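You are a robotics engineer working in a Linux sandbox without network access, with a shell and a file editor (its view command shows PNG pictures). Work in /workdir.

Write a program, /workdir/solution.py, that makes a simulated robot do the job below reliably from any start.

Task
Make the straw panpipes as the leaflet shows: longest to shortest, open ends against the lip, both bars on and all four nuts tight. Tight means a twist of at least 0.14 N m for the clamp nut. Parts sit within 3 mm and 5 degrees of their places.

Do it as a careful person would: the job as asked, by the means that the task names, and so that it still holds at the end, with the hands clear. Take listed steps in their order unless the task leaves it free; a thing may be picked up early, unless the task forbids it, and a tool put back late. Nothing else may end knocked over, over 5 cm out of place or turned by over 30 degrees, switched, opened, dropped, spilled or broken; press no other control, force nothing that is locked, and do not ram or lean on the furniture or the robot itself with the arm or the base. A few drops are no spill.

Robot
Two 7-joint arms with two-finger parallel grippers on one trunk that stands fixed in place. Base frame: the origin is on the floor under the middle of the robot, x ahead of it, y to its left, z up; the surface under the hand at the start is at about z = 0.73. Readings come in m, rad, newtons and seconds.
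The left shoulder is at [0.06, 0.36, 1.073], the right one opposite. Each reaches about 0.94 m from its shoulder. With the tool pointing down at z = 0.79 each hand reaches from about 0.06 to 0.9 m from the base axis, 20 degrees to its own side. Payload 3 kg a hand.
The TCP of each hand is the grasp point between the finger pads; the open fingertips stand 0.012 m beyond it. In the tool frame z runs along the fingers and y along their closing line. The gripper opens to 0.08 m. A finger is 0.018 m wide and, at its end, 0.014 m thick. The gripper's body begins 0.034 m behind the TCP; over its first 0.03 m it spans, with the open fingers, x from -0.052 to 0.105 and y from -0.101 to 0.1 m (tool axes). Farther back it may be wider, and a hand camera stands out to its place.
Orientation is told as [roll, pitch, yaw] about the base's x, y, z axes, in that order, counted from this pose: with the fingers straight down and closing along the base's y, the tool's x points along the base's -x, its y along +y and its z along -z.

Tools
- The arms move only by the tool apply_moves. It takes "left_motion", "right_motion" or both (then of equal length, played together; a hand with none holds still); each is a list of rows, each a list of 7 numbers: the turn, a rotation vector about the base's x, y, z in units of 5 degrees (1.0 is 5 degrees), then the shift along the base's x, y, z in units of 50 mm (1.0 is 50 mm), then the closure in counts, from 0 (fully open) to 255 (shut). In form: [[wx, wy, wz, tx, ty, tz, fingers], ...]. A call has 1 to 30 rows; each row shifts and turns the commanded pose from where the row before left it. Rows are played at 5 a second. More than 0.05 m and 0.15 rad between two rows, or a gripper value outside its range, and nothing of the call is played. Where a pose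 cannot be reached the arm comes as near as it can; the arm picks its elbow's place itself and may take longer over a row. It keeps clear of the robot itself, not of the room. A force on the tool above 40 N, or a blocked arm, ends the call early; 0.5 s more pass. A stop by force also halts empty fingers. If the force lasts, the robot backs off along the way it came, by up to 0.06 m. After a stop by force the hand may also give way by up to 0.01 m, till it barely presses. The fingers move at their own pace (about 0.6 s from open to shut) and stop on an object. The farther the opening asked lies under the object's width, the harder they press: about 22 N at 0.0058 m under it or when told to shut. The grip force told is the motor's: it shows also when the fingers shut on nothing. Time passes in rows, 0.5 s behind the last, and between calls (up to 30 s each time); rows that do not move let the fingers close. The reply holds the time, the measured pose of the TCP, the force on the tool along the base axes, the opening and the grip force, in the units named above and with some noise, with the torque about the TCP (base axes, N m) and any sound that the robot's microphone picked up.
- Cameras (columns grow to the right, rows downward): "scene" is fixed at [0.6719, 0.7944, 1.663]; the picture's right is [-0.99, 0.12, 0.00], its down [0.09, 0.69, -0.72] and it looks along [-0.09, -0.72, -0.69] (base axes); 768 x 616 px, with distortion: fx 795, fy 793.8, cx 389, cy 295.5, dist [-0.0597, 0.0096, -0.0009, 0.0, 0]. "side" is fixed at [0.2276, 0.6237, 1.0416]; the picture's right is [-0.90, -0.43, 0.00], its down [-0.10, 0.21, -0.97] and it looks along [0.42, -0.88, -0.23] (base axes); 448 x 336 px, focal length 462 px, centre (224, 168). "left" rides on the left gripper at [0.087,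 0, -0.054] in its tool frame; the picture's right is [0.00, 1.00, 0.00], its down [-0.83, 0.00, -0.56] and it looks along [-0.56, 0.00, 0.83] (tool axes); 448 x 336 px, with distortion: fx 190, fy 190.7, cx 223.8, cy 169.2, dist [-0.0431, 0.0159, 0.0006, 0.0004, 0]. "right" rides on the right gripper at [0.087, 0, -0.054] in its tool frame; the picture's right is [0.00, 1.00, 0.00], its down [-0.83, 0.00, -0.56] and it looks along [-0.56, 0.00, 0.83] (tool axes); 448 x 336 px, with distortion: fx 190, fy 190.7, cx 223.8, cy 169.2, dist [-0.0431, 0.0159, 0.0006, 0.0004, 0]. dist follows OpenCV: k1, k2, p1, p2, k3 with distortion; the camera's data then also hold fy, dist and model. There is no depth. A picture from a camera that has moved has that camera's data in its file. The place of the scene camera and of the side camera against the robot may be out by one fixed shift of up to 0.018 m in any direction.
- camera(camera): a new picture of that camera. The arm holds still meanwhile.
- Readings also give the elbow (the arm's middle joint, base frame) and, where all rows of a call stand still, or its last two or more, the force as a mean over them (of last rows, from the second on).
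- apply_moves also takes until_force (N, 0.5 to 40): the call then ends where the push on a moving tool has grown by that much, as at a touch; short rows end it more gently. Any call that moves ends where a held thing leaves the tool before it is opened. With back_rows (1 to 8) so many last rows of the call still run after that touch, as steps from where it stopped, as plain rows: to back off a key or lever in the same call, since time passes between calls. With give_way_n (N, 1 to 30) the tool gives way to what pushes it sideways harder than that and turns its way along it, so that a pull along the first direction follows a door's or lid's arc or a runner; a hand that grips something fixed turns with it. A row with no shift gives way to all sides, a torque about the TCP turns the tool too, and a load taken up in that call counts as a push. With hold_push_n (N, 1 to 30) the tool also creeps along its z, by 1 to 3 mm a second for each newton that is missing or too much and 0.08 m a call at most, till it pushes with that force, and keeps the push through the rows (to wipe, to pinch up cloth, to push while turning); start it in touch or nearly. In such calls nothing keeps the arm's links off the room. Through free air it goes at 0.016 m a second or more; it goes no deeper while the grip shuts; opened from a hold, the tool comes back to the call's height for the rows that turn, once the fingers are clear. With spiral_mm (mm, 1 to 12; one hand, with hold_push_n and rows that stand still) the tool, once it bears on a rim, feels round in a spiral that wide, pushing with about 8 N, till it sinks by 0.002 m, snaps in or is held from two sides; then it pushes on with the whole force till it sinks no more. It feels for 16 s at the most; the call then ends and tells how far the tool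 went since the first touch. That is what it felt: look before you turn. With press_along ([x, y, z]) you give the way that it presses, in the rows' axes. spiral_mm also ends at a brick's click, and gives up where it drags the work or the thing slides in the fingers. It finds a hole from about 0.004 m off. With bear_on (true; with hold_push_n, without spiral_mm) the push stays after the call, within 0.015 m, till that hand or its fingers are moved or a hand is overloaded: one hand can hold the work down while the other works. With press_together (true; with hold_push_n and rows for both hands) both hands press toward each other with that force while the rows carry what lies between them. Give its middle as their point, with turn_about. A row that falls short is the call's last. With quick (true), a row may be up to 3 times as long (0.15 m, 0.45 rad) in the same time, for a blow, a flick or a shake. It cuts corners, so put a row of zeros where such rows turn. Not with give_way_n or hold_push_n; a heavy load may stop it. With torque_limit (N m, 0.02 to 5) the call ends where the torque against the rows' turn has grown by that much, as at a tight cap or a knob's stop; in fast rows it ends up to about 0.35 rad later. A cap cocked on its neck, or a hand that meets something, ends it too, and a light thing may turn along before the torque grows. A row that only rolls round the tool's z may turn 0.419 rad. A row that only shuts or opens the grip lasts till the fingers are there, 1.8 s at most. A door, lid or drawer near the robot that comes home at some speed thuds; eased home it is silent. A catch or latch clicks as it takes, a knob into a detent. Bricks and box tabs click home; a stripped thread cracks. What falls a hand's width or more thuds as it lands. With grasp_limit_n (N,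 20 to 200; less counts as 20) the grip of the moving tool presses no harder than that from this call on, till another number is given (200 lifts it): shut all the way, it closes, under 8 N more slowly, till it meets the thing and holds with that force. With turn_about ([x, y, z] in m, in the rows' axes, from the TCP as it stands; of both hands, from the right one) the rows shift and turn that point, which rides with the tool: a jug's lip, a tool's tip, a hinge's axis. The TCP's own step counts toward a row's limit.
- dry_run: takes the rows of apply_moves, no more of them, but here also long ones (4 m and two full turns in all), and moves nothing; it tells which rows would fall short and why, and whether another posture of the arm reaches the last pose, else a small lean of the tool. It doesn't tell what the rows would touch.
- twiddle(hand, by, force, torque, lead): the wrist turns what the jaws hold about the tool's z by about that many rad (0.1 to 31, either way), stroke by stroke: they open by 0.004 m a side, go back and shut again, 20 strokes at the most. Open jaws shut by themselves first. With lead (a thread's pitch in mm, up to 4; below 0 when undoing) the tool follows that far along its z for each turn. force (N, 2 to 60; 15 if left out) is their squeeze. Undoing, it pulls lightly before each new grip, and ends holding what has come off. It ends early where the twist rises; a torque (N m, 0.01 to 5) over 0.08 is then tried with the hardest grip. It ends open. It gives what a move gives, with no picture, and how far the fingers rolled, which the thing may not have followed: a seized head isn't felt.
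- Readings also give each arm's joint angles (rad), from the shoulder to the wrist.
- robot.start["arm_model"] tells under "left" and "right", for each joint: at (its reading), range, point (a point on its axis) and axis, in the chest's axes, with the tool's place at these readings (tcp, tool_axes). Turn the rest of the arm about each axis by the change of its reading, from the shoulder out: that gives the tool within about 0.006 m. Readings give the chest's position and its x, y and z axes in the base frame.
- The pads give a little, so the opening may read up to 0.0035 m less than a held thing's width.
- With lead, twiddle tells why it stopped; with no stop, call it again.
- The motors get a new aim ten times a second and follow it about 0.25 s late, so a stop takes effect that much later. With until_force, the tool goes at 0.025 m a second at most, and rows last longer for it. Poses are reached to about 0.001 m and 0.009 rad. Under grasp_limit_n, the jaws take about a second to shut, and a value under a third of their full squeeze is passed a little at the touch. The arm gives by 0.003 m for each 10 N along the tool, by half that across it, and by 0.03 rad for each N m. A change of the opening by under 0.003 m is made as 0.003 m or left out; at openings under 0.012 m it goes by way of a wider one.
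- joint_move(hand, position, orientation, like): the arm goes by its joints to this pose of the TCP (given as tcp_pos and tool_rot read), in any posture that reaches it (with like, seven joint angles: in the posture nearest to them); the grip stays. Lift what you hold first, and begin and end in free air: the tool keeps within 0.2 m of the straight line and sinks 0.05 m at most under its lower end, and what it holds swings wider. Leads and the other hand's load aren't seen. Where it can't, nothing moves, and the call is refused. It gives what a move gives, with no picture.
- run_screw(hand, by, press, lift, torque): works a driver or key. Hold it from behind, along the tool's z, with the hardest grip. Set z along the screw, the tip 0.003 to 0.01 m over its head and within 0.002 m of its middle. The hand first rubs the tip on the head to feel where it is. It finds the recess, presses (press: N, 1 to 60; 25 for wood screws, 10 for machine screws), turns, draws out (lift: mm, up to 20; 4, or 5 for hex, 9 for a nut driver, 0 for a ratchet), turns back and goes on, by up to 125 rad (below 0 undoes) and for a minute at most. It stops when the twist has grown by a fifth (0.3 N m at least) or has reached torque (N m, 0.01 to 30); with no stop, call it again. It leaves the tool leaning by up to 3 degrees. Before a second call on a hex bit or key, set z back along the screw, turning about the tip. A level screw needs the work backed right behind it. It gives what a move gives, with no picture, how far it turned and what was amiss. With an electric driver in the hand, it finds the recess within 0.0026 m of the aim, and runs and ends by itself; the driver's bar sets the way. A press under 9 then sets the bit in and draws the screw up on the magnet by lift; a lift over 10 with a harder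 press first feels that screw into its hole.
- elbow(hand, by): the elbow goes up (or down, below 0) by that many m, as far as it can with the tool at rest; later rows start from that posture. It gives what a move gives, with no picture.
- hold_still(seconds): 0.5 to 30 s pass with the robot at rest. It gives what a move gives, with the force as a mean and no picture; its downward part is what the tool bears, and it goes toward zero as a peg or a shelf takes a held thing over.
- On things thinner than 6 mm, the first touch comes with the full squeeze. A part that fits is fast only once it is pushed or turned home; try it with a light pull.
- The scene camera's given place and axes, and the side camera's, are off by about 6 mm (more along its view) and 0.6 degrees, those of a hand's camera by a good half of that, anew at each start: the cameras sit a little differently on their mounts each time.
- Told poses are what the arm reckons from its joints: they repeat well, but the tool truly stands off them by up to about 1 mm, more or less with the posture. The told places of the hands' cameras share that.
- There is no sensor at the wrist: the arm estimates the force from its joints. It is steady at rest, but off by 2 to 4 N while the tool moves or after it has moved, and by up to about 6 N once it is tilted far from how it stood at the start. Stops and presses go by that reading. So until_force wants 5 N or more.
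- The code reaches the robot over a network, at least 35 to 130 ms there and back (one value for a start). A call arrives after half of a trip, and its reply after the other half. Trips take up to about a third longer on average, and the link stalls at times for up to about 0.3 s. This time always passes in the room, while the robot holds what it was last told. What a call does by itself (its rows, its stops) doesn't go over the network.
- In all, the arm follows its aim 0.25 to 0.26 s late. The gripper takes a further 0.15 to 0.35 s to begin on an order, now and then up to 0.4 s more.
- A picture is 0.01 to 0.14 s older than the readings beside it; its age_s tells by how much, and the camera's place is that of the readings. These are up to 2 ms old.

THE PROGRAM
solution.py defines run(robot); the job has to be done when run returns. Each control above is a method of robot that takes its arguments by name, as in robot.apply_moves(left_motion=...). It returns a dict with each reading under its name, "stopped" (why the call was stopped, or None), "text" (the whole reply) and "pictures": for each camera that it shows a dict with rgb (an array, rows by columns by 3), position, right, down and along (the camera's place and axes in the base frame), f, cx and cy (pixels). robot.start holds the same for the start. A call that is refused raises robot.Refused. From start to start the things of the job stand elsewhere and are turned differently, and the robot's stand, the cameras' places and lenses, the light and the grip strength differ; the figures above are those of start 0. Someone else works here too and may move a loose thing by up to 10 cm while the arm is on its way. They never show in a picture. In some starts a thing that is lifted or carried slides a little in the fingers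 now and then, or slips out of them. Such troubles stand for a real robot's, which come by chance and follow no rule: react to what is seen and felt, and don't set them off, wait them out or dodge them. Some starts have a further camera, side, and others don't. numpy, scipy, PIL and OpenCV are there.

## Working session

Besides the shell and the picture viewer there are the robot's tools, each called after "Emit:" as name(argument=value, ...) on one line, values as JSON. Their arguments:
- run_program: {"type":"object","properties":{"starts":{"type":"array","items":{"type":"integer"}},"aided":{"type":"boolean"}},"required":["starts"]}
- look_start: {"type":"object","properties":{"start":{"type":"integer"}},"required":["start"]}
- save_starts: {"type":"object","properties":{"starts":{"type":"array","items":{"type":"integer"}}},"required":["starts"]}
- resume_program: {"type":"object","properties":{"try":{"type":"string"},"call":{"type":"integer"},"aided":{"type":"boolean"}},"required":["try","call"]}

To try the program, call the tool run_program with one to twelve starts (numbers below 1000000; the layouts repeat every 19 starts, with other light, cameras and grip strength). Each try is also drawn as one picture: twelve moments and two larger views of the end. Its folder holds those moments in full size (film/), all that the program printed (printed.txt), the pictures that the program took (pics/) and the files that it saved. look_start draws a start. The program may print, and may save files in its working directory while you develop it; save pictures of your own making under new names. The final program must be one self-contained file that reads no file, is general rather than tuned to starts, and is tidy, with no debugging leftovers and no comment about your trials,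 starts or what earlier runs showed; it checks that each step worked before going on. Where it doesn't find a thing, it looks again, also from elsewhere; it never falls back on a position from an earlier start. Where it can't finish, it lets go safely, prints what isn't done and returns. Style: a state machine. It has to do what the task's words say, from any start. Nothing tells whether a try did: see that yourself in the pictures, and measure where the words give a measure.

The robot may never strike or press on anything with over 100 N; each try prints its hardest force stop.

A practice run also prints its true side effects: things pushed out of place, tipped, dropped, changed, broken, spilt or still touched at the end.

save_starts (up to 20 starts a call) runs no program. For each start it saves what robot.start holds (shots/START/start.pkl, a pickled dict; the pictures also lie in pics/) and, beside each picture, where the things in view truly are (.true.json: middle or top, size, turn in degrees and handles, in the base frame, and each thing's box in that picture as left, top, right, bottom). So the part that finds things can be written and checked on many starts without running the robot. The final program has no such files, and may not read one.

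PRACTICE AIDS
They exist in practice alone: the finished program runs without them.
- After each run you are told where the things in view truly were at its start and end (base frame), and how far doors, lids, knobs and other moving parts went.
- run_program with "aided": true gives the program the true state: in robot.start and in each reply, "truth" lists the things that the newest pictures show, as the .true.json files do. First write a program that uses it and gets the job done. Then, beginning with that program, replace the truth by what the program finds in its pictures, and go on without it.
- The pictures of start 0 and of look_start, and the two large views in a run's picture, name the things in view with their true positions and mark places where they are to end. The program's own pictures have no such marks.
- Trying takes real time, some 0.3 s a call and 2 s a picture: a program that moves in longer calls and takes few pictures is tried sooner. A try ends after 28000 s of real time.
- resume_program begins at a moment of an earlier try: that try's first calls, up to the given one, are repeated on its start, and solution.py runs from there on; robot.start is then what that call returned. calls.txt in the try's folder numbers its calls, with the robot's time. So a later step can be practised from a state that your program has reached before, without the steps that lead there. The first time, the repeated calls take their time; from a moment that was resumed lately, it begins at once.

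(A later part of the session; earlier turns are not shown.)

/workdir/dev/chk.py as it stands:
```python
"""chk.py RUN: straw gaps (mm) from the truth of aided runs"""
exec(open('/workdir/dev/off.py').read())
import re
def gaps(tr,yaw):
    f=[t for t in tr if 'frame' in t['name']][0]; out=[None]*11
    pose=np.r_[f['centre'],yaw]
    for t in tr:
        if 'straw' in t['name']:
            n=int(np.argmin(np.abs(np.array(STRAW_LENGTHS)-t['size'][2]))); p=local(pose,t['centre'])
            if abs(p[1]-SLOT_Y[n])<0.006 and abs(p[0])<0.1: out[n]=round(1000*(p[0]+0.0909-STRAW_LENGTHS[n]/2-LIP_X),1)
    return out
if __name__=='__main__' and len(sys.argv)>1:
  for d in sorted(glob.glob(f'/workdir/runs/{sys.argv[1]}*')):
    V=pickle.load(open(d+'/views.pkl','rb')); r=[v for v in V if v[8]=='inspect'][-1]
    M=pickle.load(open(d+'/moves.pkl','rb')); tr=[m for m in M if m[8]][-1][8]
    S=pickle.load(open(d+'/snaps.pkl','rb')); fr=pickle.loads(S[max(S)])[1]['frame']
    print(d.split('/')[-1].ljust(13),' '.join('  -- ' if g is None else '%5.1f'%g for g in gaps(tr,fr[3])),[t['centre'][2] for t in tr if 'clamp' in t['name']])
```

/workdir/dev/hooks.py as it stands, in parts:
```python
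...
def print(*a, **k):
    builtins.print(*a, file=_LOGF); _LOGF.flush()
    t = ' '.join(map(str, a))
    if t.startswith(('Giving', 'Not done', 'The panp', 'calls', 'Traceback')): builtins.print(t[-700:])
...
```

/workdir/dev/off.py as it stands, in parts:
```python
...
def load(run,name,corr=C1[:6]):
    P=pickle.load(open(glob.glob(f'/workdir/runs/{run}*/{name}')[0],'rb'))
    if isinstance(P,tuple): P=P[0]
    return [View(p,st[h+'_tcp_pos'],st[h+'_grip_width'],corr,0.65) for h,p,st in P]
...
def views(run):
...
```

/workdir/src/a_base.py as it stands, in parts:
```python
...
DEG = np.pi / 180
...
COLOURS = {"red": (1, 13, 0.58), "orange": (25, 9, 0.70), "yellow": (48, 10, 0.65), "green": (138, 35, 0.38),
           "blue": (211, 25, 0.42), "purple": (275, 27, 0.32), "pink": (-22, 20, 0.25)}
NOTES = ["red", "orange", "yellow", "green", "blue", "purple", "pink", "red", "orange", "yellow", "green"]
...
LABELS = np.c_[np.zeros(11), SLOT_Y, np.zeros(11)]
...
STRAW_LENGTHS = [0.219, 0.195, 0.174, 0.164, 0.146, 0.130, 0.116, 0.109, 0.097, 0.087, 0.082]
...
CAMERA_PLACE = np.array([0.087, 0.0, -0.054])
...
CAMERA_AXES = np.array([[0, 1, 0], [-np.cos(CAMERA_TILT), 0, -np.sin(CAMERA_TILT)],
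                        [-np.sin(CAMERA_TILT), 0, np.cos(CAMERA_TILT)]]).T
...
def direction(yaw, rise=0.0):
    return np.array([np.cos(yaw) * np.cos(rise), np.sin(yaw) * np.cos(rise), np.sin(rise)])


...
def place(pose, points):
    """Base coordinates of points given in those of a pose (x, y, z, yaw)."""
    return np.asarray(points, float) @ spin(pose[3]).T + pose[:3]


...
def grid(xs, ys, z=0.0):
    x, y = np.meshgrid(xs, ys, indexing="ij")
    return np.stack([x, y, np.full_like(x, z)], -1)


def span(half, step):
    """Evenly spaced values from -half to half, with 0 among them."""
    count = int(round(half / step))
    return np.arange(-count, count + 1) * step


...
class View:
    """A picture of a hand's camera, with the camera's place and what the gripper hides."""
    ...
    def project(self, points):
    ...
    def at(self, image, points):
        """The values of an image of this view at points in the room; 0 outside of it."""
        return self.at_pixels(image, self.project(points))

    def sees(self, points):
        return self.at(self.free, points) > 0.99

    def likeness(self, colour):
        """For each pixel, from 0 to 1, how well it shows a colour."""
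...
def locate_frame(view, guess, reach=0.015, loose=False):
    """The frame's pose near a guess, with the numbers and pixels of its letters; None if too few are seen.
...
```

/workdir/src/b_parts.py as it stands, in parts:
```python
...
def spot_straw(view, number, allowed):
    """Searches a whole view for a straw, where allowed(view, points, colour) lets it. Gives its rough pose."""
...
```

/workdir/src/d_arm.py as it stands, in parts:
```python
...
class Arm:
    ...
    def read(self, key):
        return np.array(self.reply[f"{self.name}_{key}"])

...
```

View /tmp/m.png

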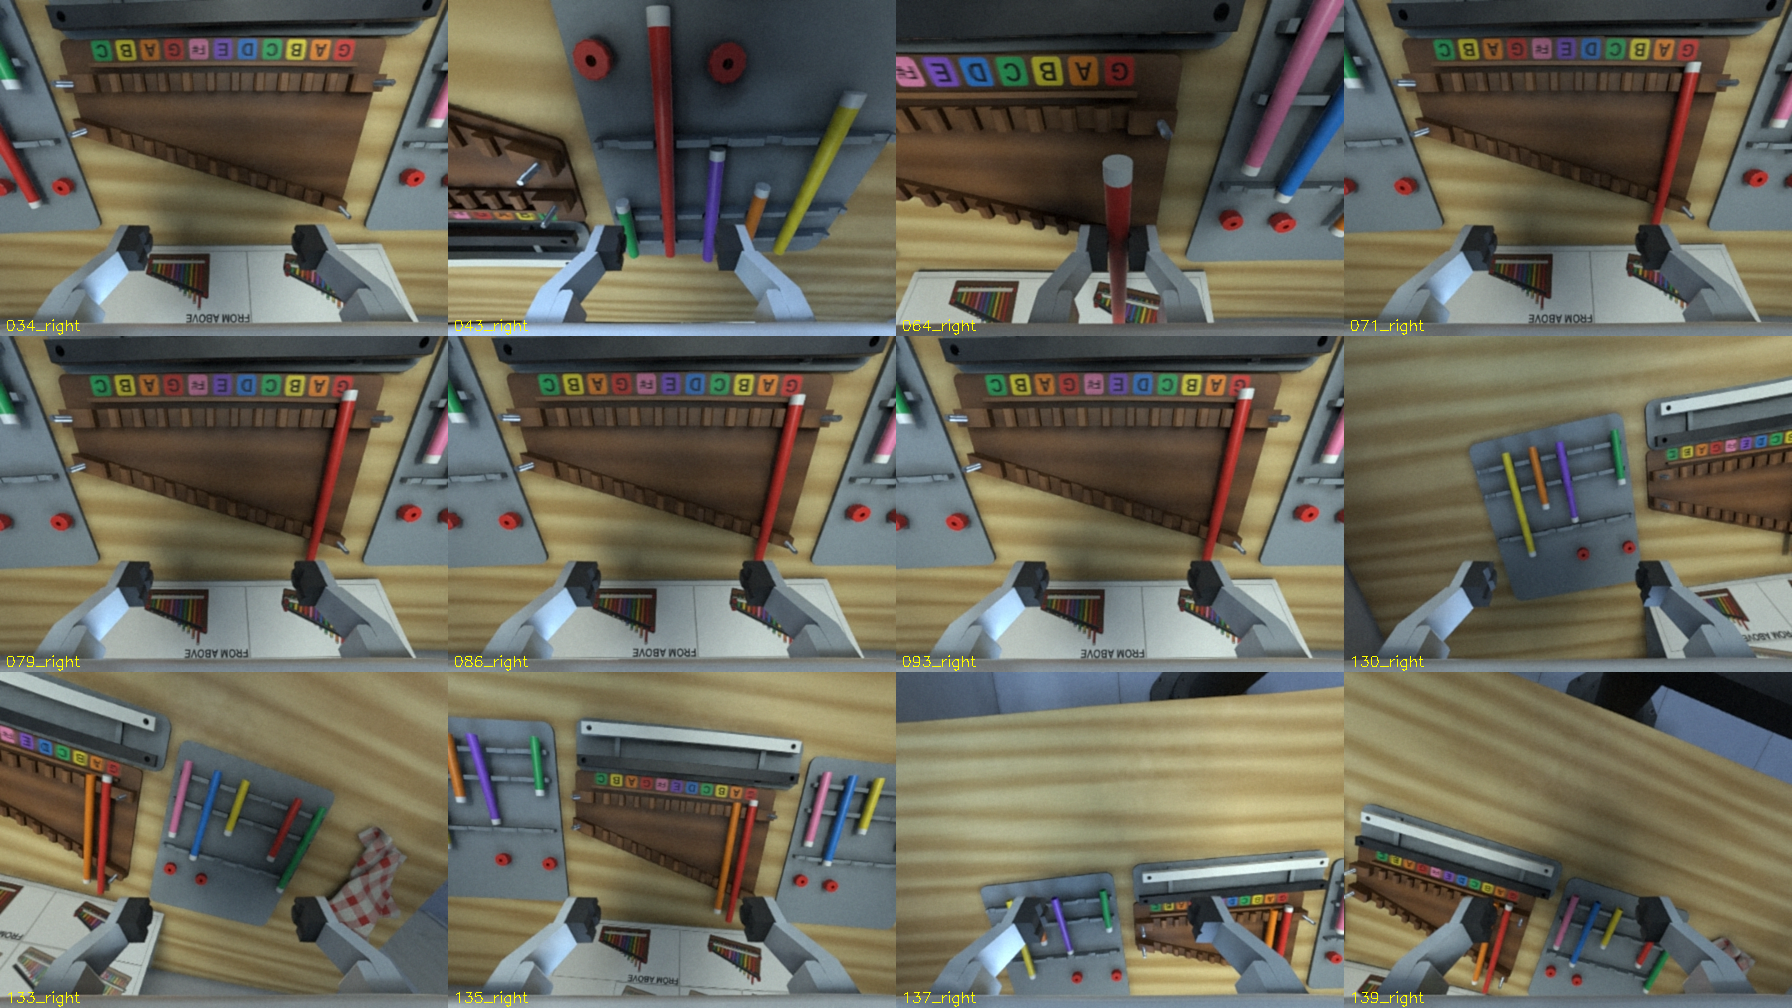

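```bash
cd /workdir && cat dev/off.py; cat dev/gt.py | head -60; ls runs | tr '\n' ' '; ls shots | tr '\n' ' '; nproc; free -g
```

```text
import pickle,glob,numpy as np,cv2,sys,time
for f in sorted(glob.glob('/workdir/src/[a-c]_*.py')): exec(open(f).read())
np.set_printoptions(precision=4,suppress=True,linewidth=170)
C1=np.load('/workdir/dev/c1.npy')
def load(run,name,corr=C1[:6]):
    P=pickle.load(open(glob.glob(f'/workdir/runs/{run}*/{name}')[0],'rb'))
    if isinstance(P,tuple): P=P[0]
    return [View(p,st[h+'_tcp_pos'],st[h+'_grip_width'],corr,0.65) for h,p,st in P]
def gam(m,g=0.7): return (255*(np.clip(m,0,255)/255.)**g).astype(np.uint8)
def save(m,n='/tmp/m.png'): cv2.imwrite(n,np.ascontiguousarray(m[...,::-1]) if m.ndim==3 else m)
def tile(ims,n):
    ims=list(ims)
    while len(ims)%n: ims.append(ims[0]*0)
    return np.vstack([np.hstack(ims[i:i+n]) for i in range(0,len(ims),n)])
PAL={'red':(255,0,0),'orange':(255,140,0),'yellow':(255,255,0),'green':(0,255,0),'blue':(0,120,255),'purple':(170,0,255),'pink':(255,150,200)}
def likes(v):
    m=np.zeros_like(v.rgb)
    for c in COLOURS: m+=v.likeness(c)[...,None]*PAL[c]
    m[v.free<0.5]=gam(v.rgb)[v.free<0.5]*0.7+30
    return np.clip(m,0,255).astype(np.uint8)
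def startview(n,h):
    s=pickle.load(open(f'/workdir/shots/{n}/start.pkl','rb'))
    return View(s['pictures'][h],s[h+'_tcp_pos'],0.08,np.zeros(6),0.6)
def views(run):
    d=glob.glob(f'/workdir/runs/{run}*')[0]
    R=pickle.load(open(d+'/views.pkl','rb'))
    F=sorted((f for f in glob.glob(d+'/pics/*.png') if '/000_' not in f),key=lambda f:int(f.split('/')[-1].split('_')[0]))
    out={}
    for i,r in enumerate(R):
        out[r[0]]=(r,F[len(F)-len(R)+i] if len(F)>=len(R) else None)
    class L:
        keys=list(out)
        def info(s,n): return out[n][0][1],out[n][0][8],out[n][0][9]
        def sel(s,state,part=None): return [n for n in out if out[n][0][8]==state and (part is None or out[n][0][9]==part)]
        def __getitem__(s,n):
            r,f=out[n]; p=dict(r[2])
            p['rgb']=cv2.imdecode(p.pop('png'),1) if 'png' in p else cv2.imread(f)[...,::-1]
            v=View(p,*r[3:7]); v.frame,v.state,v.part,v.truth,v.torque,v.force=r[7:13]; v.n=n; v.arm=r[1]; v.opening=r[4]
            return v
    return L()
def show(v,pts=None,f=2,col=(0,255,255),label=True):
    m=cv2.resize(gam(v.rgb),None,fx=f,fy=f,interpolation=cv2.INTER_CUBIC)
    if pts is not None:
        for p in v.project(np.reshape(pts,(-1,3))): cv2.circle(m,(int(round((p[0]+.5)*f-.5)),int(round((p[1]+.5)*f-.5))),1,col,-1)
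    if label and hasattr(v,'n'): cv2.putText(m,f'{v.n} {v.state} {v.part}',(5,m.shape[0]-6),0,0.5,(255,255,0),1)
    return m
import os
if os.path.exists('/tmp/m.png'): os.remove('/tmp/m.png')
def crop(v,p,pts=None,r=30,f=5):
    c=v.project(p).round().astype(int); m=show(v,pts,f,label=False); m=np.pad(m,((r*f,r*f),(r*f,r*f),(0,0)))
    return m[c[1]*f:(c[1]+2*r)*f,c[0]*f:(c[0]+2*r)*f]
def moves(run): return pickle.load(open(glob.glob(f'/workdir/runs/{run}*/moves.pkl')[0],'rb'))
def pmoves(run,a,b):
    for c,st,n,p,o,r,stp,rows,tr in moves(run):
        if a<=c<=b: print(c,st,n[0],p.round(3),'err',((r['tcp_pos']-p[:3])*1000).round(1),(wrap(np.array(r['tool_rot'])-[0,p[3],p[4]])*1000).round(),'F',np.round(r['contact_force'],1),'Tz %.2f w %.1f'%(r['torque'][2],r['grip_width']*1000),'STOP' if stp else '')
import sys
runs=sys.argv[1:]; sys.argv=sys.argv[:1]
exec(open('/workdir/dev/chk.py').read())
for run in runs:
    print('==',run); d=glob.glob(f'/workdir/runs/{run}*')[0]
    V=pickle.load(open(d+'/views.pkl','rb')); S=pickle.load(open(d+'/snaps.pkl','rb')); K=sorted(S)
    names=[pickle.loads(S[k])[0] for k in K]
    for i,k in enumerate(K):
        if i<2 or names[i-1]!='inspect': continue
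        j=pickle.loads(S[k])[1]
        if j['straws_laid']<11: continue
        v=[v for v in V if v[0]<=k][-1]
        print(k,'after',names[i-2][:9].ljust(9),'yaw %5.1f'%(j['frame'][3]/DEG),' '.join('  -- ' if x is None else '%5.1f'%x for x in gaps(v[10],j['frame'][3])),[ (local(j['frame'],t['centre'])[0]*1000).round(1) for t in v[10] if 'bar' in t['name']])
002_start0 003_start0 004_start0 005_start0 006_start0 007_start0 009_start0 010_start0 011_start0 012_start0 013_start0 014_start0 015_start0 016_start0 017_start0 018_start0 019_start0 020_start0 021_start0 022_start0 023_start0 024_start0 025_start0 026_start10 026_start12 026_start18 026_start7 027_start10 027_start12 027_start18 027_start20 027_start21 027_start22 027_start23 027_start7 028_start22 029_start12 030_start10 031_start7 032_start7 033_start7 034_start1 034_start11 034_start13 034_start14 034_start16 034_start17 034_start2 034_start3 034_start5 034_start6 034_start8 034_start9 035_start9 036_start14 037_start13 038_start9 039_start14 040_start38 040_start42 040_start44 040_start45 040_start47 040_start48 040_start50 040_start51 040_start52 040_start53 040_start55 040_start56 041_start55 042_start53 043_start53 044_start39 044_start40 044_start41 044_start43 044_start46 044_start49 044_start54 044_start57 044_start61 044_start67 044_start72 044_start75 045_start100 045_start101 045_start102 045_start103 045_start104 045_start105 045_start106 045_start107 045_start108 045_start109 045_start110 045_start111 0 1 10 11 12 13 14 15 16 17 18 19 2 20 21 22 23 24 25 26 27 28 29 3 30 31 32 33 34 35 36 37 4 5 6 7 8 9 2
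               total        used        free      shared  buff/cache   available
Mem:               3           0           3           0           0           3
Swap:              0           0           0
```

```bash
cd /workdir && cat > dev/raw.py <<'E'
import json,glob,cv2,numpy as np
exec(''.join(open(f).read() for f in sorted(glob.glob('/workdir/src/*.py'))))
np.set_printoptions(precision=4,suppress=True,linewidth=200)
def rawview(path,opening=0.08,corr=np.zeros(6),wood=0.6):
    p=json.load(open(path[:-4]+'.json')); p['rgb']=cv2.imread(path)[...,::-1]
    told=np.array([p['right'],p['down'],p['along']]).T
    tool=Rotation.from_matrix(told).as_matrix()@CAMERA_AXES.T
    return View(p,np.array(p['position'])-tool@CAMERA_PLACE,opening,corr,wood)
E
python3 - <<'E'
exec(open('/workdir/dev/raw.py').read())
d='runs/045_start103/pics/'
v=rawview(d+'130_right.png')
pts=np.array([0.637,-0.608,0.755])+np.outer(np.linspace(-0.07,0.07,8),direction(3*DEG))
px=v.project(pts); print(px)
for p in px.round().astype(int):
    print([tuple(np.round(v.hsv[p[1],p[0]+k],2)) for k in (-3,-1,1,3)])
print(spot_straw(v,2,lambda v,p,c:np.ones(p.shape[:-1],bool)))
ims=[cv2.resize(cv2.imread(d+n+'.png'),None,fx=2,fy=2,interpolation=cv2.INTER_CUBIC) for n in ('036_right','039_right','130_right')]
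ims.append(cv2.resize(np.dstack([v.likeness('yellow')*255]*3).astype(np.uint8),None,fx=2,fy=2))
cv2.imwrite('/tmp/m.png',np.vstack([np.hstack(ims[:2]),np.hstack(ims[2:])]))
E
```

```text
[[163.8279 127.6562]
 [167.3284 140.7997]
 [170.744  153.5554]
 [174.075  165.9271]
 [177.3213 177.9192]
 [180.483  189.5367]
 [183.5602 200.7861]
 [186.5533 211.6749]]
[(np.float32(61.56), np.float32(0.63), np.float32(0.5)), (np.float32(61.21), np.float32(0.66), np.float32(0.61)), (np.float32(61.46), np.float32(0.69), np.float32(0.59)), (np.float32(62.24), np.float32(0.66), np.float32(0.44))]
[(np.float32(63.53), np.float32(0.58), np.float32(0.44)), (np.float32(61.89), np.float32(0.67), np.float32(0.58)), (np.float32(61.81), np.float32(0.68), np.float32(0.59)), (np.float32(62.14), np.float32(0.62), np.float32(0.49))]
[(np.float32(61.25), np.float32(0.66), np.float32(0.46)), (np.float32(60.97), np.float32(0.7), np.float32(0.57)), (np.float32(61.7), np.float32(0.69), np.float32(0.58)), (np.float32(62.93), np.float32(0.64), np.float32(0.43))]
[(np.float32(62.11), np.float32(0.59), np.float32(0.44)), (np.float32(61.34), np.float32(0.71), np.float32(0.55)), (np.float32(61.48), np.float32(0.68), np.float32(0.56)), (np.float32(64.6), np.float32(0.59), np.float32(0.44))]
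[(np.float32(61.97), np.float32(0.57), np.float32(0.4)), (np.float32(61.07), np.float32(0.71), np.float32(0.54)), (np.float32(61.96), np.float32(0.71), np.float32(0.56)), (np.float32(63.82), np.float32(0.59), np.float32(0.49))]
[(np.float32(64.51), np.float32(0.52), np.float32(0.33)), (np.float32(62.31), np.float32(0.7), np.float32(0.47)), (np.float32(62.31), np.float32(0.68), np.float32(0.52)), (np.float32(63.48), np.float32(0.61), np.float32(0.46))]
[(np.float32(61.83), np.float32(0.65), np.float32(0.39)), (np.float32(61.96), np.float32(0.7), np.float32(0.5)), (np.float32(63.03), np.float32(0.66), np.float32(0.49)), (np.float32(67.11), np.float32(0.48), np.float32(0.38))]
[(np.float32(64.05), np.float32(0.58), np.float32(0.37)), (np.float32(61.63), np.float32(0.68), np.float32(0.45)), (np.float32(62.88), np.float32(0.62), np.float32(0.45)), (np.float32(68.33), np.float32(0.44), np.float32(0.32))]
None
```

View /tmp/m.png

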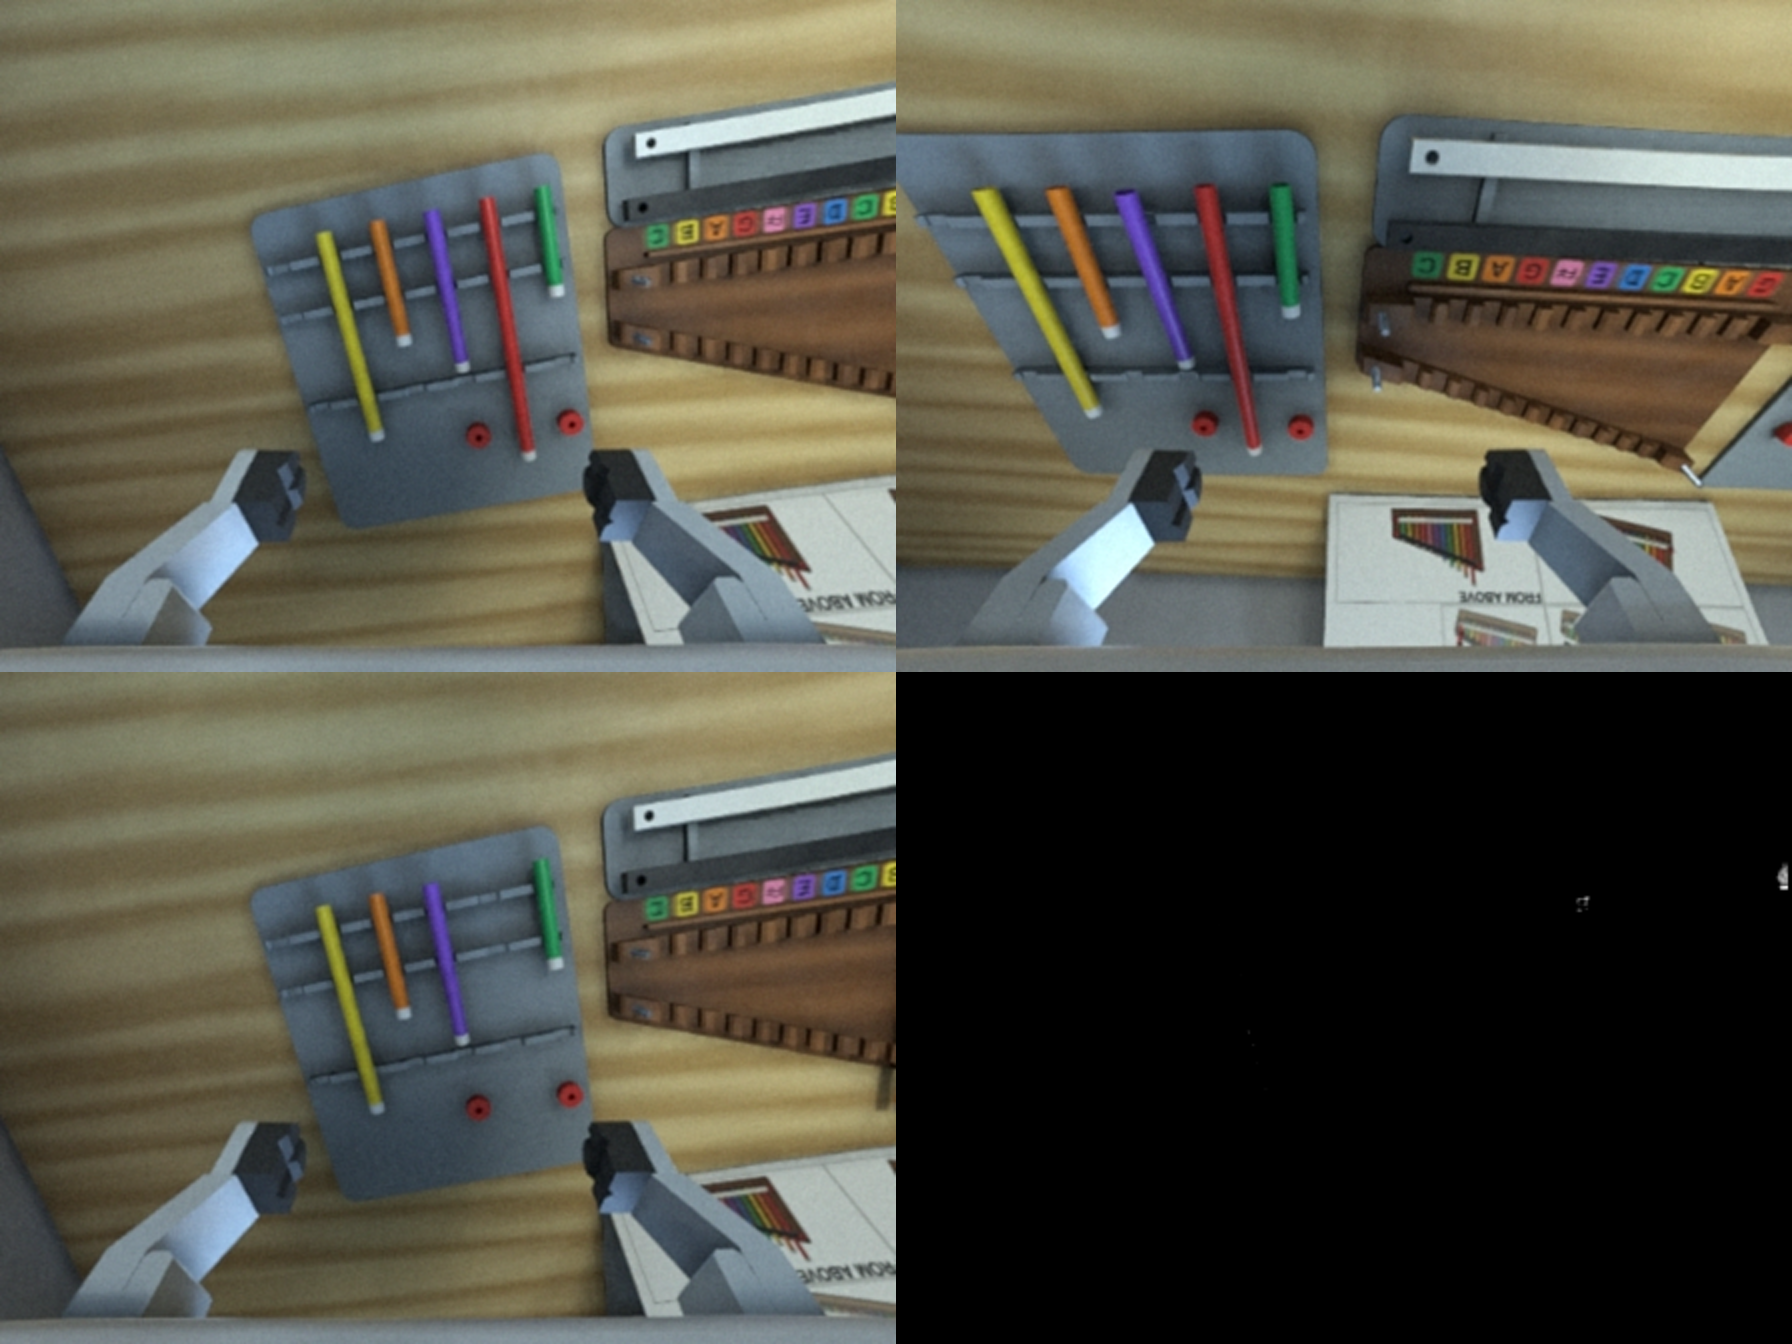

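```bash
cd /workdir && cat > dev/col.py <<'E'
exec(open('/workdir/dev/raw.py').read())
import pickle,os,sys
out={}
ring=grid(span(0.0075,0.0005),span(0.0075,0.0005)); sq=np.abs(ring).max(-1); ring=ring[(sq>0.0064)&(np.linalg.norm(ring,axis=-1)<0.0092)]
for d in sorted(glob.glob('/workdir/runs/*')):
    if not os.path.exists(d+'/views.pkl') or d.split('/')[-1][:3] not in ('026','027','034','040','044'): continue
    R=pickle.load(open(d+'/views.pkl','rb'))
    F=sorted((f for f in glob.glob(d+'/pics/*.png') if '/000_' not in f),key=lambda f:int(f.split('/')[-1].split('_')[0]))
    if len(F)<len(R): print(d,len(F),len(R)); continue
    F=F[len(F)-len(R):]
    res={}
    for r,f in zip(R,F):
        if r[7] is None or r[8]!='inspect': continue
        if len(res.setdefault(r[1],[]))>=6: continue
        p=dict(r[2]); p['rgb']=cv2.imread(f)[...,::-1]; v=View(p,*r[3:7])
        fo=locate_frame(v,r[7])
        if not fo or len(fo[1])<9: continue
        res[r[1]].append([np.median(v.at(v.rgb,place(fo[0],l+ring)),0) for l in LABELS])
    for a in res:
        if res[a]: out[d.split('/')[-1],a]=np.array(res[a])
pickle.dump(out,open('/tmp/labels.pkl','wb'))
print(len(out))
for k,x in out.items():
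    m=np.median(x,0); h=cv2.cvtColor((m/255).astype(np.float32)[None],cv2.COLOR_RGB2HSV)[0]
    print(k,' '.join('%4.0f/%.2f'%(h[i,0],h[i,1]) for i in range(7)),'v %.2f'%h[2,2])
E
python3 dev/col.py; du -sh runs
```

```text
48
('026_start10', 'right')    4/0.69   24/0.73   46/0.67  132/0.48  216/0.53  275/0.43  346/0.44 v 0.74
('026_start12', 'right')    4/0.70   24/0.73   47/0.68  132/0.49  215/0.54  275/0.44  344/0.43 v 0.77
('026_start18', 'right')    3/0.70   24/0.74   46/0.68  133/0.49  215/0.54  277/0.45  345/0.44 v 0.81
('026_start7', 'right')    4/0.71   24/0.75   46/0.70  130/0.48  215/0.53  280/0.44  349/0.45 v 0.68
('027_start10', 'right')    4/0.69   24/0.73   46/0.67  132/0.47  216/0.54  275/0.44  346/0.43 v 0.74
('027_start12', 'right')    4/0.70   24/0.73   47/0.67  132/0.48  215/0.54  275/0.44  344/0.43 v 0.79
('027_start18', 'right')    3/0.70   24/0.74   46/0.68  132/0.48  216/0.53  277/0.44  346/0.44 v 0.79
('027_start20', 'right')    4/0.71   23/0.74   45/0.69  128/0.46  216/0.51  280/0.43  348/0.46 v 0.79
('027_start21', 'right')    4/0.68   27/0.67   49/0.63  131/0.47  213/0.51  280/0.42  346/0.42 v 0.87
('027_start22', 'right')    2/0.67   24/0.72   48/0.65  140/0.51  217/0.59  267/0.49  338/0.43 v 0.73
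('027_start23', 'right')    5/0.73   24/0.77   45/0.71  127/0.48  215/0.51  283/0.44  350/0.46 v 0.81
('027_start7', 'right')    4/0.71   24/0.76   46/0.70  129/0.48  215/0.53  280/0.43  348/0.45 v 0.70
('034_start1', 'right')    4/0.70   24/0.74   46/0.68  131/0.48  214/0.53  278/0.44  346/0.44 v 0.80
('034_start11', 'right')    3/0.68   24/0.72   47/0.67  134/0.49  216/0.55  273/0.46  345/0.44 v 0.81
('034_start13', 'right')    5/0.73   23/0.77   44/0.71  126/0.46  216/0.51  287/0.42  352/0.47 v 0.73
('034_start14', 'right')    3/0.67   24/0.71   49/0.66  136/0.51  216/0.58  270/0.48  342/0.44 v 0.75
('034_start16', 'right')    3/0.68   24/0.72   46/0.66  133/0.47  215/0.53  276/0.44  343/0.43 v 0.87
('034_start17', 'right')    2/0.66   26/0.71   51/0.63  141/0.53  216/0.60  265/0.48  335/0.40 v 0.75
('034_start2', 'right')    5/0.72   25/0.75   46/0.70  124/0.46  213/0.48  286/0.41  351/0.44 v 0.95
('034_start3', 'right')    5/0.71   25/0.74   46/0.70  126/0.45  216/0.50  284/0.42  349/0.45 v 0.93
('034_start5', 'right')    4/0.70   24/0.74   46/0.69  132/0.50  214/0.56  277/0.46  345/0.43 v 0.81
('034_start6', 'right')    4/0.66   27/0.67   51/0.63  134/0.48  214/0.55  272/0.45  341/0.40 v 0.88
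('034_start8', 'right')    1/0.65   25/0.68   49/0.63  141/0.50  217/0.58  268/0.49  334/0.41 v 0.80
('034_start9', 'right')    2/0.67   23/0.71   46/0.65  137/0.48  217/0.57  271/0.48  339/0.44 v 0.90
('040_start38', 'right')    3/0.65   27/0.69   51/0.63  139/0.50  215/0.57  268/0.45  338/0.39 v 0.94
('040_start42', 'right')    4/0.70   25/0.74   46/0.69  132/0.49  215/0.55  276/0.45  345/0.45 v 0.86
('040_start44', 'right')    4/0.65   31/0.65   55/0.62  131/0.46  214/0.52  275/0.44  344/0.41 v 1.00
('040_start45', 'right')    5/0.71   24/0.75   43/0.71  125/0.45  216/0.49  289/0.41  351/0.46 v 0.94
('040_start47', 'right')    5/0.71   23/0.75   45/0.70  127/0.48  215/0.53  281/0.45  349/0.46 v 0.71
('040_start48', 'right')    5/0.71   24/0.74   47/0.69  129/0.48  214/0.52  279/0.43  348/0.45 v 0.66
('040_start50', 'right')    4/0.70   25/0.74   48/0.68  132/0.48  215/0.53  275/0.44  345/0.43 v 0.90
('040_start51', 'right')    4/0.72   23/0.75   44/0.70  128/0.46  217/0.52  282/0.45  348/0.46 v 0.75
('040_start52', 'right')    1/0.64   23/0.68   49/0.62  142/0.51  218/0.61  264/0.51  334/0.42 v 0.72
('040_start53', 'right')    4/0.70   25/0.74   48/0.68  132/0.49  214/0.54  277/0.44  347/0.43 v 0.79
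('040_start55', 'right')    4/0.69   23/0.73   43/0.68  126/0.42  218/0.49  283/0.44  348/0.46 v 0.85
('040_start56', 'right')    4/0.68   26/0.70   49/0.65  133/0.49  213/0.54  276/0.43  345/0.41 v 0.88
('044_start39', 'right')    5/0.72   25/0.73   46/0.69  125/0.45  214/0.49  283/0.42  349/0.43 v 0.92
('044_start40', 'right')    3/0.68   25/0.72   47/0.67  133/0.49  215/0.55  274/0.45  344/0.44 v 0.79
('044_start41', 'right')    4/0.69   26/0.74   49/0.68  133/0.52  213/0.56  274/0.44  346/0.43 v 0.79
('044_start43', 'right')    3/0.66   25/0.70   49/0.64  137/0.50  216/0.57  268/0.48  339/0.40 v 0.79
('044_start46', 'right')    2/0.66   25/0.70   50/0.65  139/0.53  216/0.61  266/0.49  338/0.42 v 0.69
('044_start49', 'right')    2/0.68   25/0.72   48/0.65  137/0.51  217/0.58  269/0.48  339/0.43 v 0.79
('044_start54', 'right')    4/0.72   23/0.75   44/0.69  129/0.46  216/0.51  283/0.44  348/0.47 v 0.82
('044_start57', 'right')    3/0.68   25/0.71   49/0.66  135/0.50  214/0.57  271/0.45  342/0.41 v 0.73
('044_start61', 'right')    5/0.72   25/0.76   47/0.70  128/0.49  213/0.53  280/0.44  350/0.44 v 0.75
('044_start67', 'right')    4/0.71   25/0.75   48/0.68  132/0.50  215/0.54  275/0.44  345/0.43 v 0.70
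('044_start72', 'right')    4/0.68   25/0.72   47/0.67  132/0.48  215/0.55  274/0.45  345/0.43 v 0.80
('044_start75', 'right')    4/0.70   25/0.73   47/0.67  132/0.48  214/0.54  275/0.43  346/0.43 v 0.83
4.3G	runs
```

```bash
cd /workdir && cat dev/chk.py | head -30; python3 - <<'E'
import pickle,glob,numpy as np
R=pickle.load(open('/workdir/runs/044_start39/views.pkl','rb'))
for r in R[9:22]: print(r[0],r[1],r[8],r[9])
print(R[12][10][:3])
L=pickle.load(open('/tmp/labels.pkl','rb'))
X=np.array([np.median(x,0) for x in L.values()])  # runs,11,3
lg=np.log(X); 
ref=(lg-lg.mean(1,keepdims=True)).mean(0)+lg.mean((0,1))
print(np.exp(ref).round(0))
res=lg-ref; g=res.mean(1); res=res-g[:,None]; res-=res.mean(-1,keepdims=True)
g-=g.mean(1,keepdims=True)
print('gain sd',g.std(0),g.min(0),g.max(0)); print('res sd',res.std(0).round(3))
for k,gg,x in zip(L,g,L.values()):
    v=(np.log(x)-ref).mean(1); print(k,gg.round(3),'between views',(v-v.mean(1,keepdims=True)).std(0).round(3),v.mean(1).round(2))
E
```

```text
"""chk.py RUN: straw gaps (mm) from the truth of aided runs"""
exec(open('/workdir/dev/off.py').read())
import re
def gaps(tr,yaw):
    f=[t for t in tr if 'frame' in t['name']][0]; out=[None]*11
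    pose=np.r_[f['centre'],yaw]
    for t in tr:
        if 'straw' in t['name']:
            n=int(np.argmin(np.abs(np.array(STRAW_LENGTHS)-t['size'][2]))); p=local(pose,t['centre'])
            if abs(p[1]-SLOT_Y[n])<0.006 and abs(p[0])<0.1: out[n]=round(1000*(p[0]+0.0909-STRAW_LENGTHS[n]/2-LIP_X),1)
    return out
if __name__=='__main__' and len(sys.argv)>1:
  for d in sorted(glob.glob(f'/workdir/runs/{sys.argv[1]}*')):
    V=pickle.load(open(d+'/views.pkl','rb')); r=[v for v in V if v[8]=='inspect'][-1]
    M=pickle.load(open(d+'/moves.pkl','rb')); tr=[m for m in M if m[8]][-1][8]
    S=pickle.load(open(d+'/snaps.pkl','rb')); fr=pickle.loads(S[max(S)])[1]['frame']
    print(d.split('/')[-1].ljust(13),' '.join('  -- ' if g is None else '%5.1f'%g for g in gaps(tr,fr[3])),[t['centre'][2] for t in tr if 'clamp' in t['name']])
21 right inspect None
28 right inspect None
30 right fetch_straw 0
32 right fetch_straw 0
34 right fetch_straw 0
41 right lay_straw 0
47 right inspect 0
53 right inspect 0
55 right fetch_straw 1
57 right fetch_straw 1
59 right fetch_straw 1
61 right fetch_straw 1
68 right lay_straw 1
[{'name': 'panpipe frame', 'centre': [0.685, -0.219, 0.752], 'size': [0.324, 0.203, 0.045], 'yaw': -90.0, 'tilt': 0, 'foot_top_z': [0.73, 0.775]}, {'name': 'long straw pipe', 'centre': [0.653, -0.494, 0.75], 'size': [0.012, 0.012, 0.219], 'yaw': -86.0, 'tilt': 90, 'foot_top_z': [0.744, 0.756]}, {'name': 'long straw pipe', 'centre': [0.643, 0.121, 0.75], 'size': [0.012, 0.012, 0.195], 'yaw': -90.0, 'tilt': 90, 'foot_top_z': [0.744, 0.756]}]
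[[194.  68.  60.]
 [214. 122.  58.]
 [204. 174.  67.]
 [ 71. 138.  85.]
 [ 69. 103. 151.]
 [111.  75. 135.]
 [169.  95. 114.]
 [148.  52.  46.]
 [164.  90.  40.]
 [166. 141.  46.]
 [ 47. 112.  65.]]
gain sd [0.03152938 0.00946559 0.03394494] [-0.06521592 -0.02387679 -0.05281635] [0.05435268 0.02291429 0.0877386 ]
res sd [[0.015 0.01  0.009]
 [0.026 0.009 0.026]
 [0.011 0.007 0.015]
 [0.017 0.01  0.009]
 [0.018 0.005 0.017]
 [0.009 0.011 0.015]
 [0.007 0.006 0.007]
 [0.018 0.01  0.01 ]
 [0.014 0.008 0.02 ]
 [0.01  0.009 0.018]
 [0.025 0.013 0.013]]
('026_start10', 'right') [ 0.002 -0.005  0.003] between views [0.002 0.002 0.002] [-0.01 -0.12 -0.06 -0.1 ]
('026_start12', 'right') [ 0.001  0.002 -0.003] between views [0.004 0.002 0.002] [-0.03 -0.12 -0.14 -0.03]
('026_start18', 'right') [ 0.008 -0.003 -0.004] between views [0.001 0.003 0.002] [ 0.03  0.02 -0.04 -0.02]
('026_start7', 'right') [ 0.023  0.003 -0.026] between views [0.003 0.001 0.002] [ 0.04 -0.08 -0.12 -0.13]
('027_start10', 'right') [ 0.002 -0.005  0.003] between views [0.002 0.002 0.002] [-0.01 -0.12 -0.06 -0.09 -0.11 -0.02]
('027_start12', 'right') [ 0.002  0.001 -0.003] between views [0.003 0.002 0.002] [-0.03 -0.11 -0.13 -0.02 -0.07 -0.03]
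('027_start18', 'right') [ 0.009 -0.001 -0.007] between views [0.001 0.002 0.002] [ 0.03  0.01 -0.04 -0.03 -0.08 -0.07]
('027_start20', 'right') [ 0.031 -0.003 -0.028] between views [0.001 0.003 0.003] [-0.04 -0.1  -0.06 -0.08 -0.01 -0.05]
('027_start21', 'right') [-0.016  0.004  0.012] between views [0.003 0.002 0.002] [0.14 0.15 0.06 0.09 0.15 0.04]
('027_start22', 'right') [-0.041 -0.013  0.055] between views [0.001 0.001 0.002] [-0.06 -0.21 -0.11 -0.14 -0.24 -0.11]
('027_start23', 'right') [ 0.044 -0.001 -0.044] between views [0.002 0.001 0.002] [-0.08 -0.08 -0.1  -0.07 -0.16 -0.05]
('027_start7', 'right') [ 0.023  0.001 -0.024] between views [0.002 0.001 0.002] [ 0.04 -0.08 -0.12 -0.14 -0.02 -0.09]
('034_start1', 'right') [ 0.013  0.003 -0.017] between views [0.002 0.002 0.002] [-0.02 -0.06  0.   -0.03 -0.09 -0.06]
('034_start11', 'right') [-0.01  -0.001  0.011] between views [0.002 0.002 0.004] [0.01 0.04 0.07 0.09 0.08 0.02]
('034_start13', 'right') [ 0.054 -0.002 -0.053] between views [0.003 0.002 0.004] [-0.14 -0.1  -0.07  0.01 -0.11 -0.13]
('034_start14', 'right') [-0.026 -0.001  0.026] between views [0.002 0.003 0.004] [-0.03  0.09 -0.08  0.01  0.03 -0.01]
('034_start16', 'right') [-0.003 -0.006  0.01 ] between views [0.003 0.002 0.003] [ 0.14  0.19  0.06  0.05 -0.03  0.12]
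('034_start17', 'right') [-0.063  0.001  0.063] between views [0.001 0.002 0.001] [ 0.05 -0.1  -0.03  0.03 -0.08 -0.05]
('034_start2', 'right') [ 0.039  0.013 -0.052] between views [0.005 0.002 0.004] [0.18 0.15 0.09 0.14 0.06 0.23]
('034_start3', 'right') [ 0.037  0.    -0.038] between views [0.003 0.001 0.002] [0.13 0.06 0.08 0.07 0.12 0.15]
('034_start5', 'right') [ 0.01   0.005 -0.015] between views [0.001 0.001 0.001] [0.03 0.04 0.04 0.03 0.01 0.01]
('034_start6', 'right') [-0.038  0.007  0.031] between views [0.004 0.001 0.003] [0.15 0.08 0.18 0.21 0.09 0.2 ]
('034_start8', 'right') [-0.054 -0.02   0.074] between views [0.001 0.001 0.002] [ 0.19  0.03  0.07  0.1   0.05 -0.01]
('034_start9', 'right') [-0.018 -0.024  0.042] between views [0.001 0.003 0.003] [0.17 0.14 0.16 0.14 0.13 0.02]
('040_start38', 'right') [-0.06   0.005  0.055] between views [0.002 0.001 0.002] [0.27 0.21 0.14 0.14 0.21 0.22]
('040_start42', 'right') [ 0.009  0.002 -0.012] between views [0.003 0.002 0.004] [ 0.11  0.11 -0.01 -0.08 -0.04  0.05]
('040_start44', 'right') [-0.033  0.01   0.023] between views [0.005 0.003 0.003] [0.36 0.35 0.35 0.33 0.29 0.33]
('040_start45', 'right') [ 0.05  -0.004 -0.047] between views [0.002 0.001 0.002] [0.14 0.19 0.18 0.13 0.17 0.2 ]
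('040_start47', 'right') [ 0.042  0.004 -0.046] between views [0.004 0.002 0.003] [-0.1  -0.18 -0.19 -0.19 -0.24 -0.2 ]
('040_start48', 'right') [ 0.021  0.006 -0.027] between views [0.003 0.002 0.004] [-0.08 -0.15 -0.2  -0.2  -0.2  -0.3 ]
('040_start50', 'right') [ 0.002  0.005 -0.008] between views [0.003 0.001 0.002] [0.11 0.08 0.07 0.01 0.02 0.06]
('040_start51', 'right') [ 0.038 -0.014 -0.024] between views [0.002 0.002 0.003] [-0.02 -0.07  0.05 -0.03 -0.08  0.02]
('040_start52', 'right') [-0.065 -0.023  0.088] between views [0.002 0.003 0.003] [ 0.04  0.   -0.03 -0.1  -0.02 -0.12]
('040_start53', 'right') [ 0.004  0.01  -0.014] between views [0.002 0.002 0.004] [-0.05 -0.03 -0.1  -0.03 -0.05 -0.06]
('040_start55', 'right') [ 0.035 -0.021 -0.015] between views [0.002 0.001 0.003] [ 0.1  -0.08 -0.    0.12  0.08  0.06]
('040_start56', 'right') [-0.019  0.014  0.005] between views [0.002 0.001 0.003] [0.23 0.1  0.1  0.16 0.13 0.03]
('044_start39', 'right') [ 0.027  0.005 -0.032] between views [0.004 0.001 0.003] [0.21 0.18 0.07 0.15 0.06 0.09]
('044_start40', 'right') [-0.004  0.005 -0.001] between views [0.003 0.002 0.002] [ 0.04 -0.05  0.   -0.05 -0.05 -0.03]
('044_start41', 'right') [-0.004  0.023 -0.019] between views [0.002 0.002 0.003] [-0.05 -0.04 -0.11  0.   -0.05 -0.18]
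('044_start43', 'right') [-0.041 -0.001  0.042] between views [0.002 0.001 0.003] [ 0.01  0.11  0.03 -0.09 -0.04  0.03]
('044_start46', 'right') [-0.045  0.003  0.042] between views [0.    0.002 0.002] [-0.06 -0.15 -0.11 -0.21 -0.18 -0.16]
('044_start49', 'right') [-0.031 -0.008  0.039] between views [0.001 0.001 0.001] [ 0.    0.05  0.02 -0.01  0.07 -0.05]
('044_start54', 'right') [ 0.045 -0.01  -0.034] between views [0.002 0.003 0.004] [-0.06 -0.05 -0.07 -0.08 -0.11  0.02]
('044_start57', 'right') [-0.029  0.006  0.022] between views [0.002 0.002 0.001] [-0.03 -0.1  -0.13 -0.11 -0.04 -0.03]
('044_start61', 'right') [ 0.028  0.016 -0.044] between views [0.003 0.003 0.006] [-0.15 -0.06 -0.05 -0.14 -0.18 -0.14]
('044_start67', 'right') [ 0.001  0.003 -0.004] between views [0.002 0.002 0.002] [-0.01 -0.18 -0.19 -0.1  -0.16 -0.08]
('044_start72', 'right') [-0.  0. -0.] between views [0.002 0.002 0.003] [ 0.01  0.   -0.01 -0.04 -0.09  0.  ]
('044_start75', 'right') [-0.003  0.007 -0.004] between views [0.002 0.003 0.004] [ 0.1  -0.05  0.02  0.1   0.08 -0.04]
```

```bash
cd /workdir && cat > dev/col2.py <<'E'
exec(open('/workdir/dev/raw.py').read())
import pickle,os,sys
L=pickle.load(open('/tmp/labels.pkl','rb'))
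out=[]
for (run,arm),x in L.items():
    d='/workdir/runs/'+run
    R=pickle.load(open(d+'/views.pkl','rb'))
    F=sorted((f for f in glob.glob(d+'/pics/*.png') if '/000_' not in f),key=lambda f:int(f.split('/')[-1].split('_')[0]))
    F=F[len(F)-len(R):]
    for r,f in zip(R,F):
        if r[8]!='fetch_straw' or not r[10] or r[1]!=arm: continue
        p=dict(r[2]); p['rgb']=cv2.imread(f)[...,::-1]; v=View(p,*r[3:7]); soft=cv2.GaussianBlur(v.rgb,(0,0),0.7)
        for t in r[10]:
            if 'straw' in t['name'] and abs(t['yaw']+90)<12 and 0.7485<t['centre'][2]<0.752:
                n=int(np.argmin(np.abs(np.array(STRAW_LENGTHS)-t['size'][2]))); h=t['size'][2]/2
                pts=np.array(t['centre'])+np.outer(np.arange(-h+0.008,h-0.016,0.004),direction((t['yaw']+90)*DEG))
                s=v.sees(pts)
                if s.all(): out.append((run,r[0],n,v.eye[2]-0.75,np.median(v.at(soft,pts),0),r[6]))
pickle.dump(out,open('/tmp/straws.pkl','wb')); print(len(out))
E
python3 dev/col2.py; cat > dev/col3.py <<'E'
exec(open('/workdir/dev/raw.py').read())
import pickle
L=pickle.load(open('/tmp/labels.pkl','rb')); S=pickle.load(open('/tmp/straws.pkl','rb'))
X=np.array([np.median(x,0) for x in L.values()]); lg=np.log(X); ref=lg.mean(0)
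G={k[0]:np.exp(-(g-g.mean())) for k,g in zip(L,(lg-ref).mean(1))}
def hs(c):
    h=cv2.cvtColor((np.array(c)/255).astype(np.float32)[None],cv2.COLOR_RGB2HSV)[0]; return h
for c in COLOURS:
    sel=[s for s in S if NOTES[s[2]]==c]
    for bal in (0,1):
        h=hs([s[4]*(G[s[0]] if bal else 1) for s in sel]); hue=(h[:,0]-COLOURS[c][0]+180)%360-180+COLOURS[c][0]
        q=[0,0.5,5,50,95,99.5,100]
        print(c.ljust(7),bal,len(sel),COLOURS[c],'hue',np.percentile(hue,q).round(0),'sat',np.percentile(h[:,1],q).round(2),'v',np.percentile(h[:,2],[0,50,100]).round(2))
E
python3 dev/col3.py
```

```text
3557
red     0 563 (1, 13, 0.58) hue [-5. -2.  1.  3.  4.  5.  5.] sat [0.49 0.62 0.71 0.78 0.82 0.83 0.83] v [0.24 0.46 0.94]
red     1 563 (1, 13, 0.58) hue [-7. -3.  1.  3.  4.  4.  5.] sat [0.52 0.61 0.71 0.78 0.81 0.82 0.83] v [0.24 0.46 0.97]
orange  0 599 (25, 9, 0.7) hue [20. 21. 22. 25. 26. 27. 27.] sat [0.61 0.66 0.74 0.82 0.86 0.87 0.88] v [0.26 0.53 0.93]
orange  1 599 (25, 9, 0.7) hue [20. 20. 23. 25. 26. 26. 27.] sat [0.58 0.64 0.75 0.83 0.86 0.87 0.88] v [0.26 0.53 0.97]
yellow  0 837 (48, 10, 0.65) hue [43. 44. 46. 49. 52. 53. 54.] sat [0.54 0.61 0.71 0.82 0.86 0.88 0.89] v [0.29 0.56 0.99]
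yellow  1 837 (48, 10, 0.65) hue [44. 46. 47. 48. 51. 51. 52.] sat [0.55 0.63 0.7  0.82 0.85 0.87 0.87] v [0.29 0.56 1.02]
green   0 680 (138, 35, 0.38) hue [129. 132. 135. 140. 146. 149. 151.] sat [0.46 0.52 0.56 0.68 0.72 0.74 0.75] v [0.18 0.36 0.8 ]
green   1 680 (138, 35, 0.38) hue [134. 134. 136. 140. 144. 149. 154.] sat [0.47 0.52 0.56 0.68 0.72 0.73 0.74] v [0.18 0.36 0.79]
blue    0 217 (211, 25, 0.42) hue [209. 209. 210. 213. 215. 216. 216.] sat [0.65 0.66 0.69 0.74 0.78 0.79 0.79] v [0.28 0.47 0.79]
blue    1 217 (211, 25, 0.42) hue [209. 210. 211. 213. 215. 216. 216.] sat [0.68 0.68 0.7  0.74 0.76 0.77 0.78] v [0.28 0.48 0.77]
purple  0 321 (275, 27, 0.32) hue [252. 256. 261. 268. 275. 278. 278.] sat [0.47 0.47 0.52 0.57 0.6  0.62 0.62] v [0.28 0.45 0.78]
purple  1 321 (275, 27, 0.32) hue [250. 254. 262. 269. 273. 275. 276.] sat [0.46 0.48 0.53 0.57 0.59 0.6  0.6 ] v [0.29 0.45 0.76]
pink    0 340 (-22, 20, 0.25) hue [-34. -33. -28. -19. -13. -11. -10.] sat [0.43 0.43 0.45 0.48 0.51 0.53 0.53] v [0.33 0.6  0.97]
pink    1 340 (-22, 20, 0.25) hue [-27. -26. -24. -19. -16. -15. -14.] sat [0.45 0.45 0.46 0.48 0.5  0.51 0.51] v [0.33 0.6  1.  ]
```

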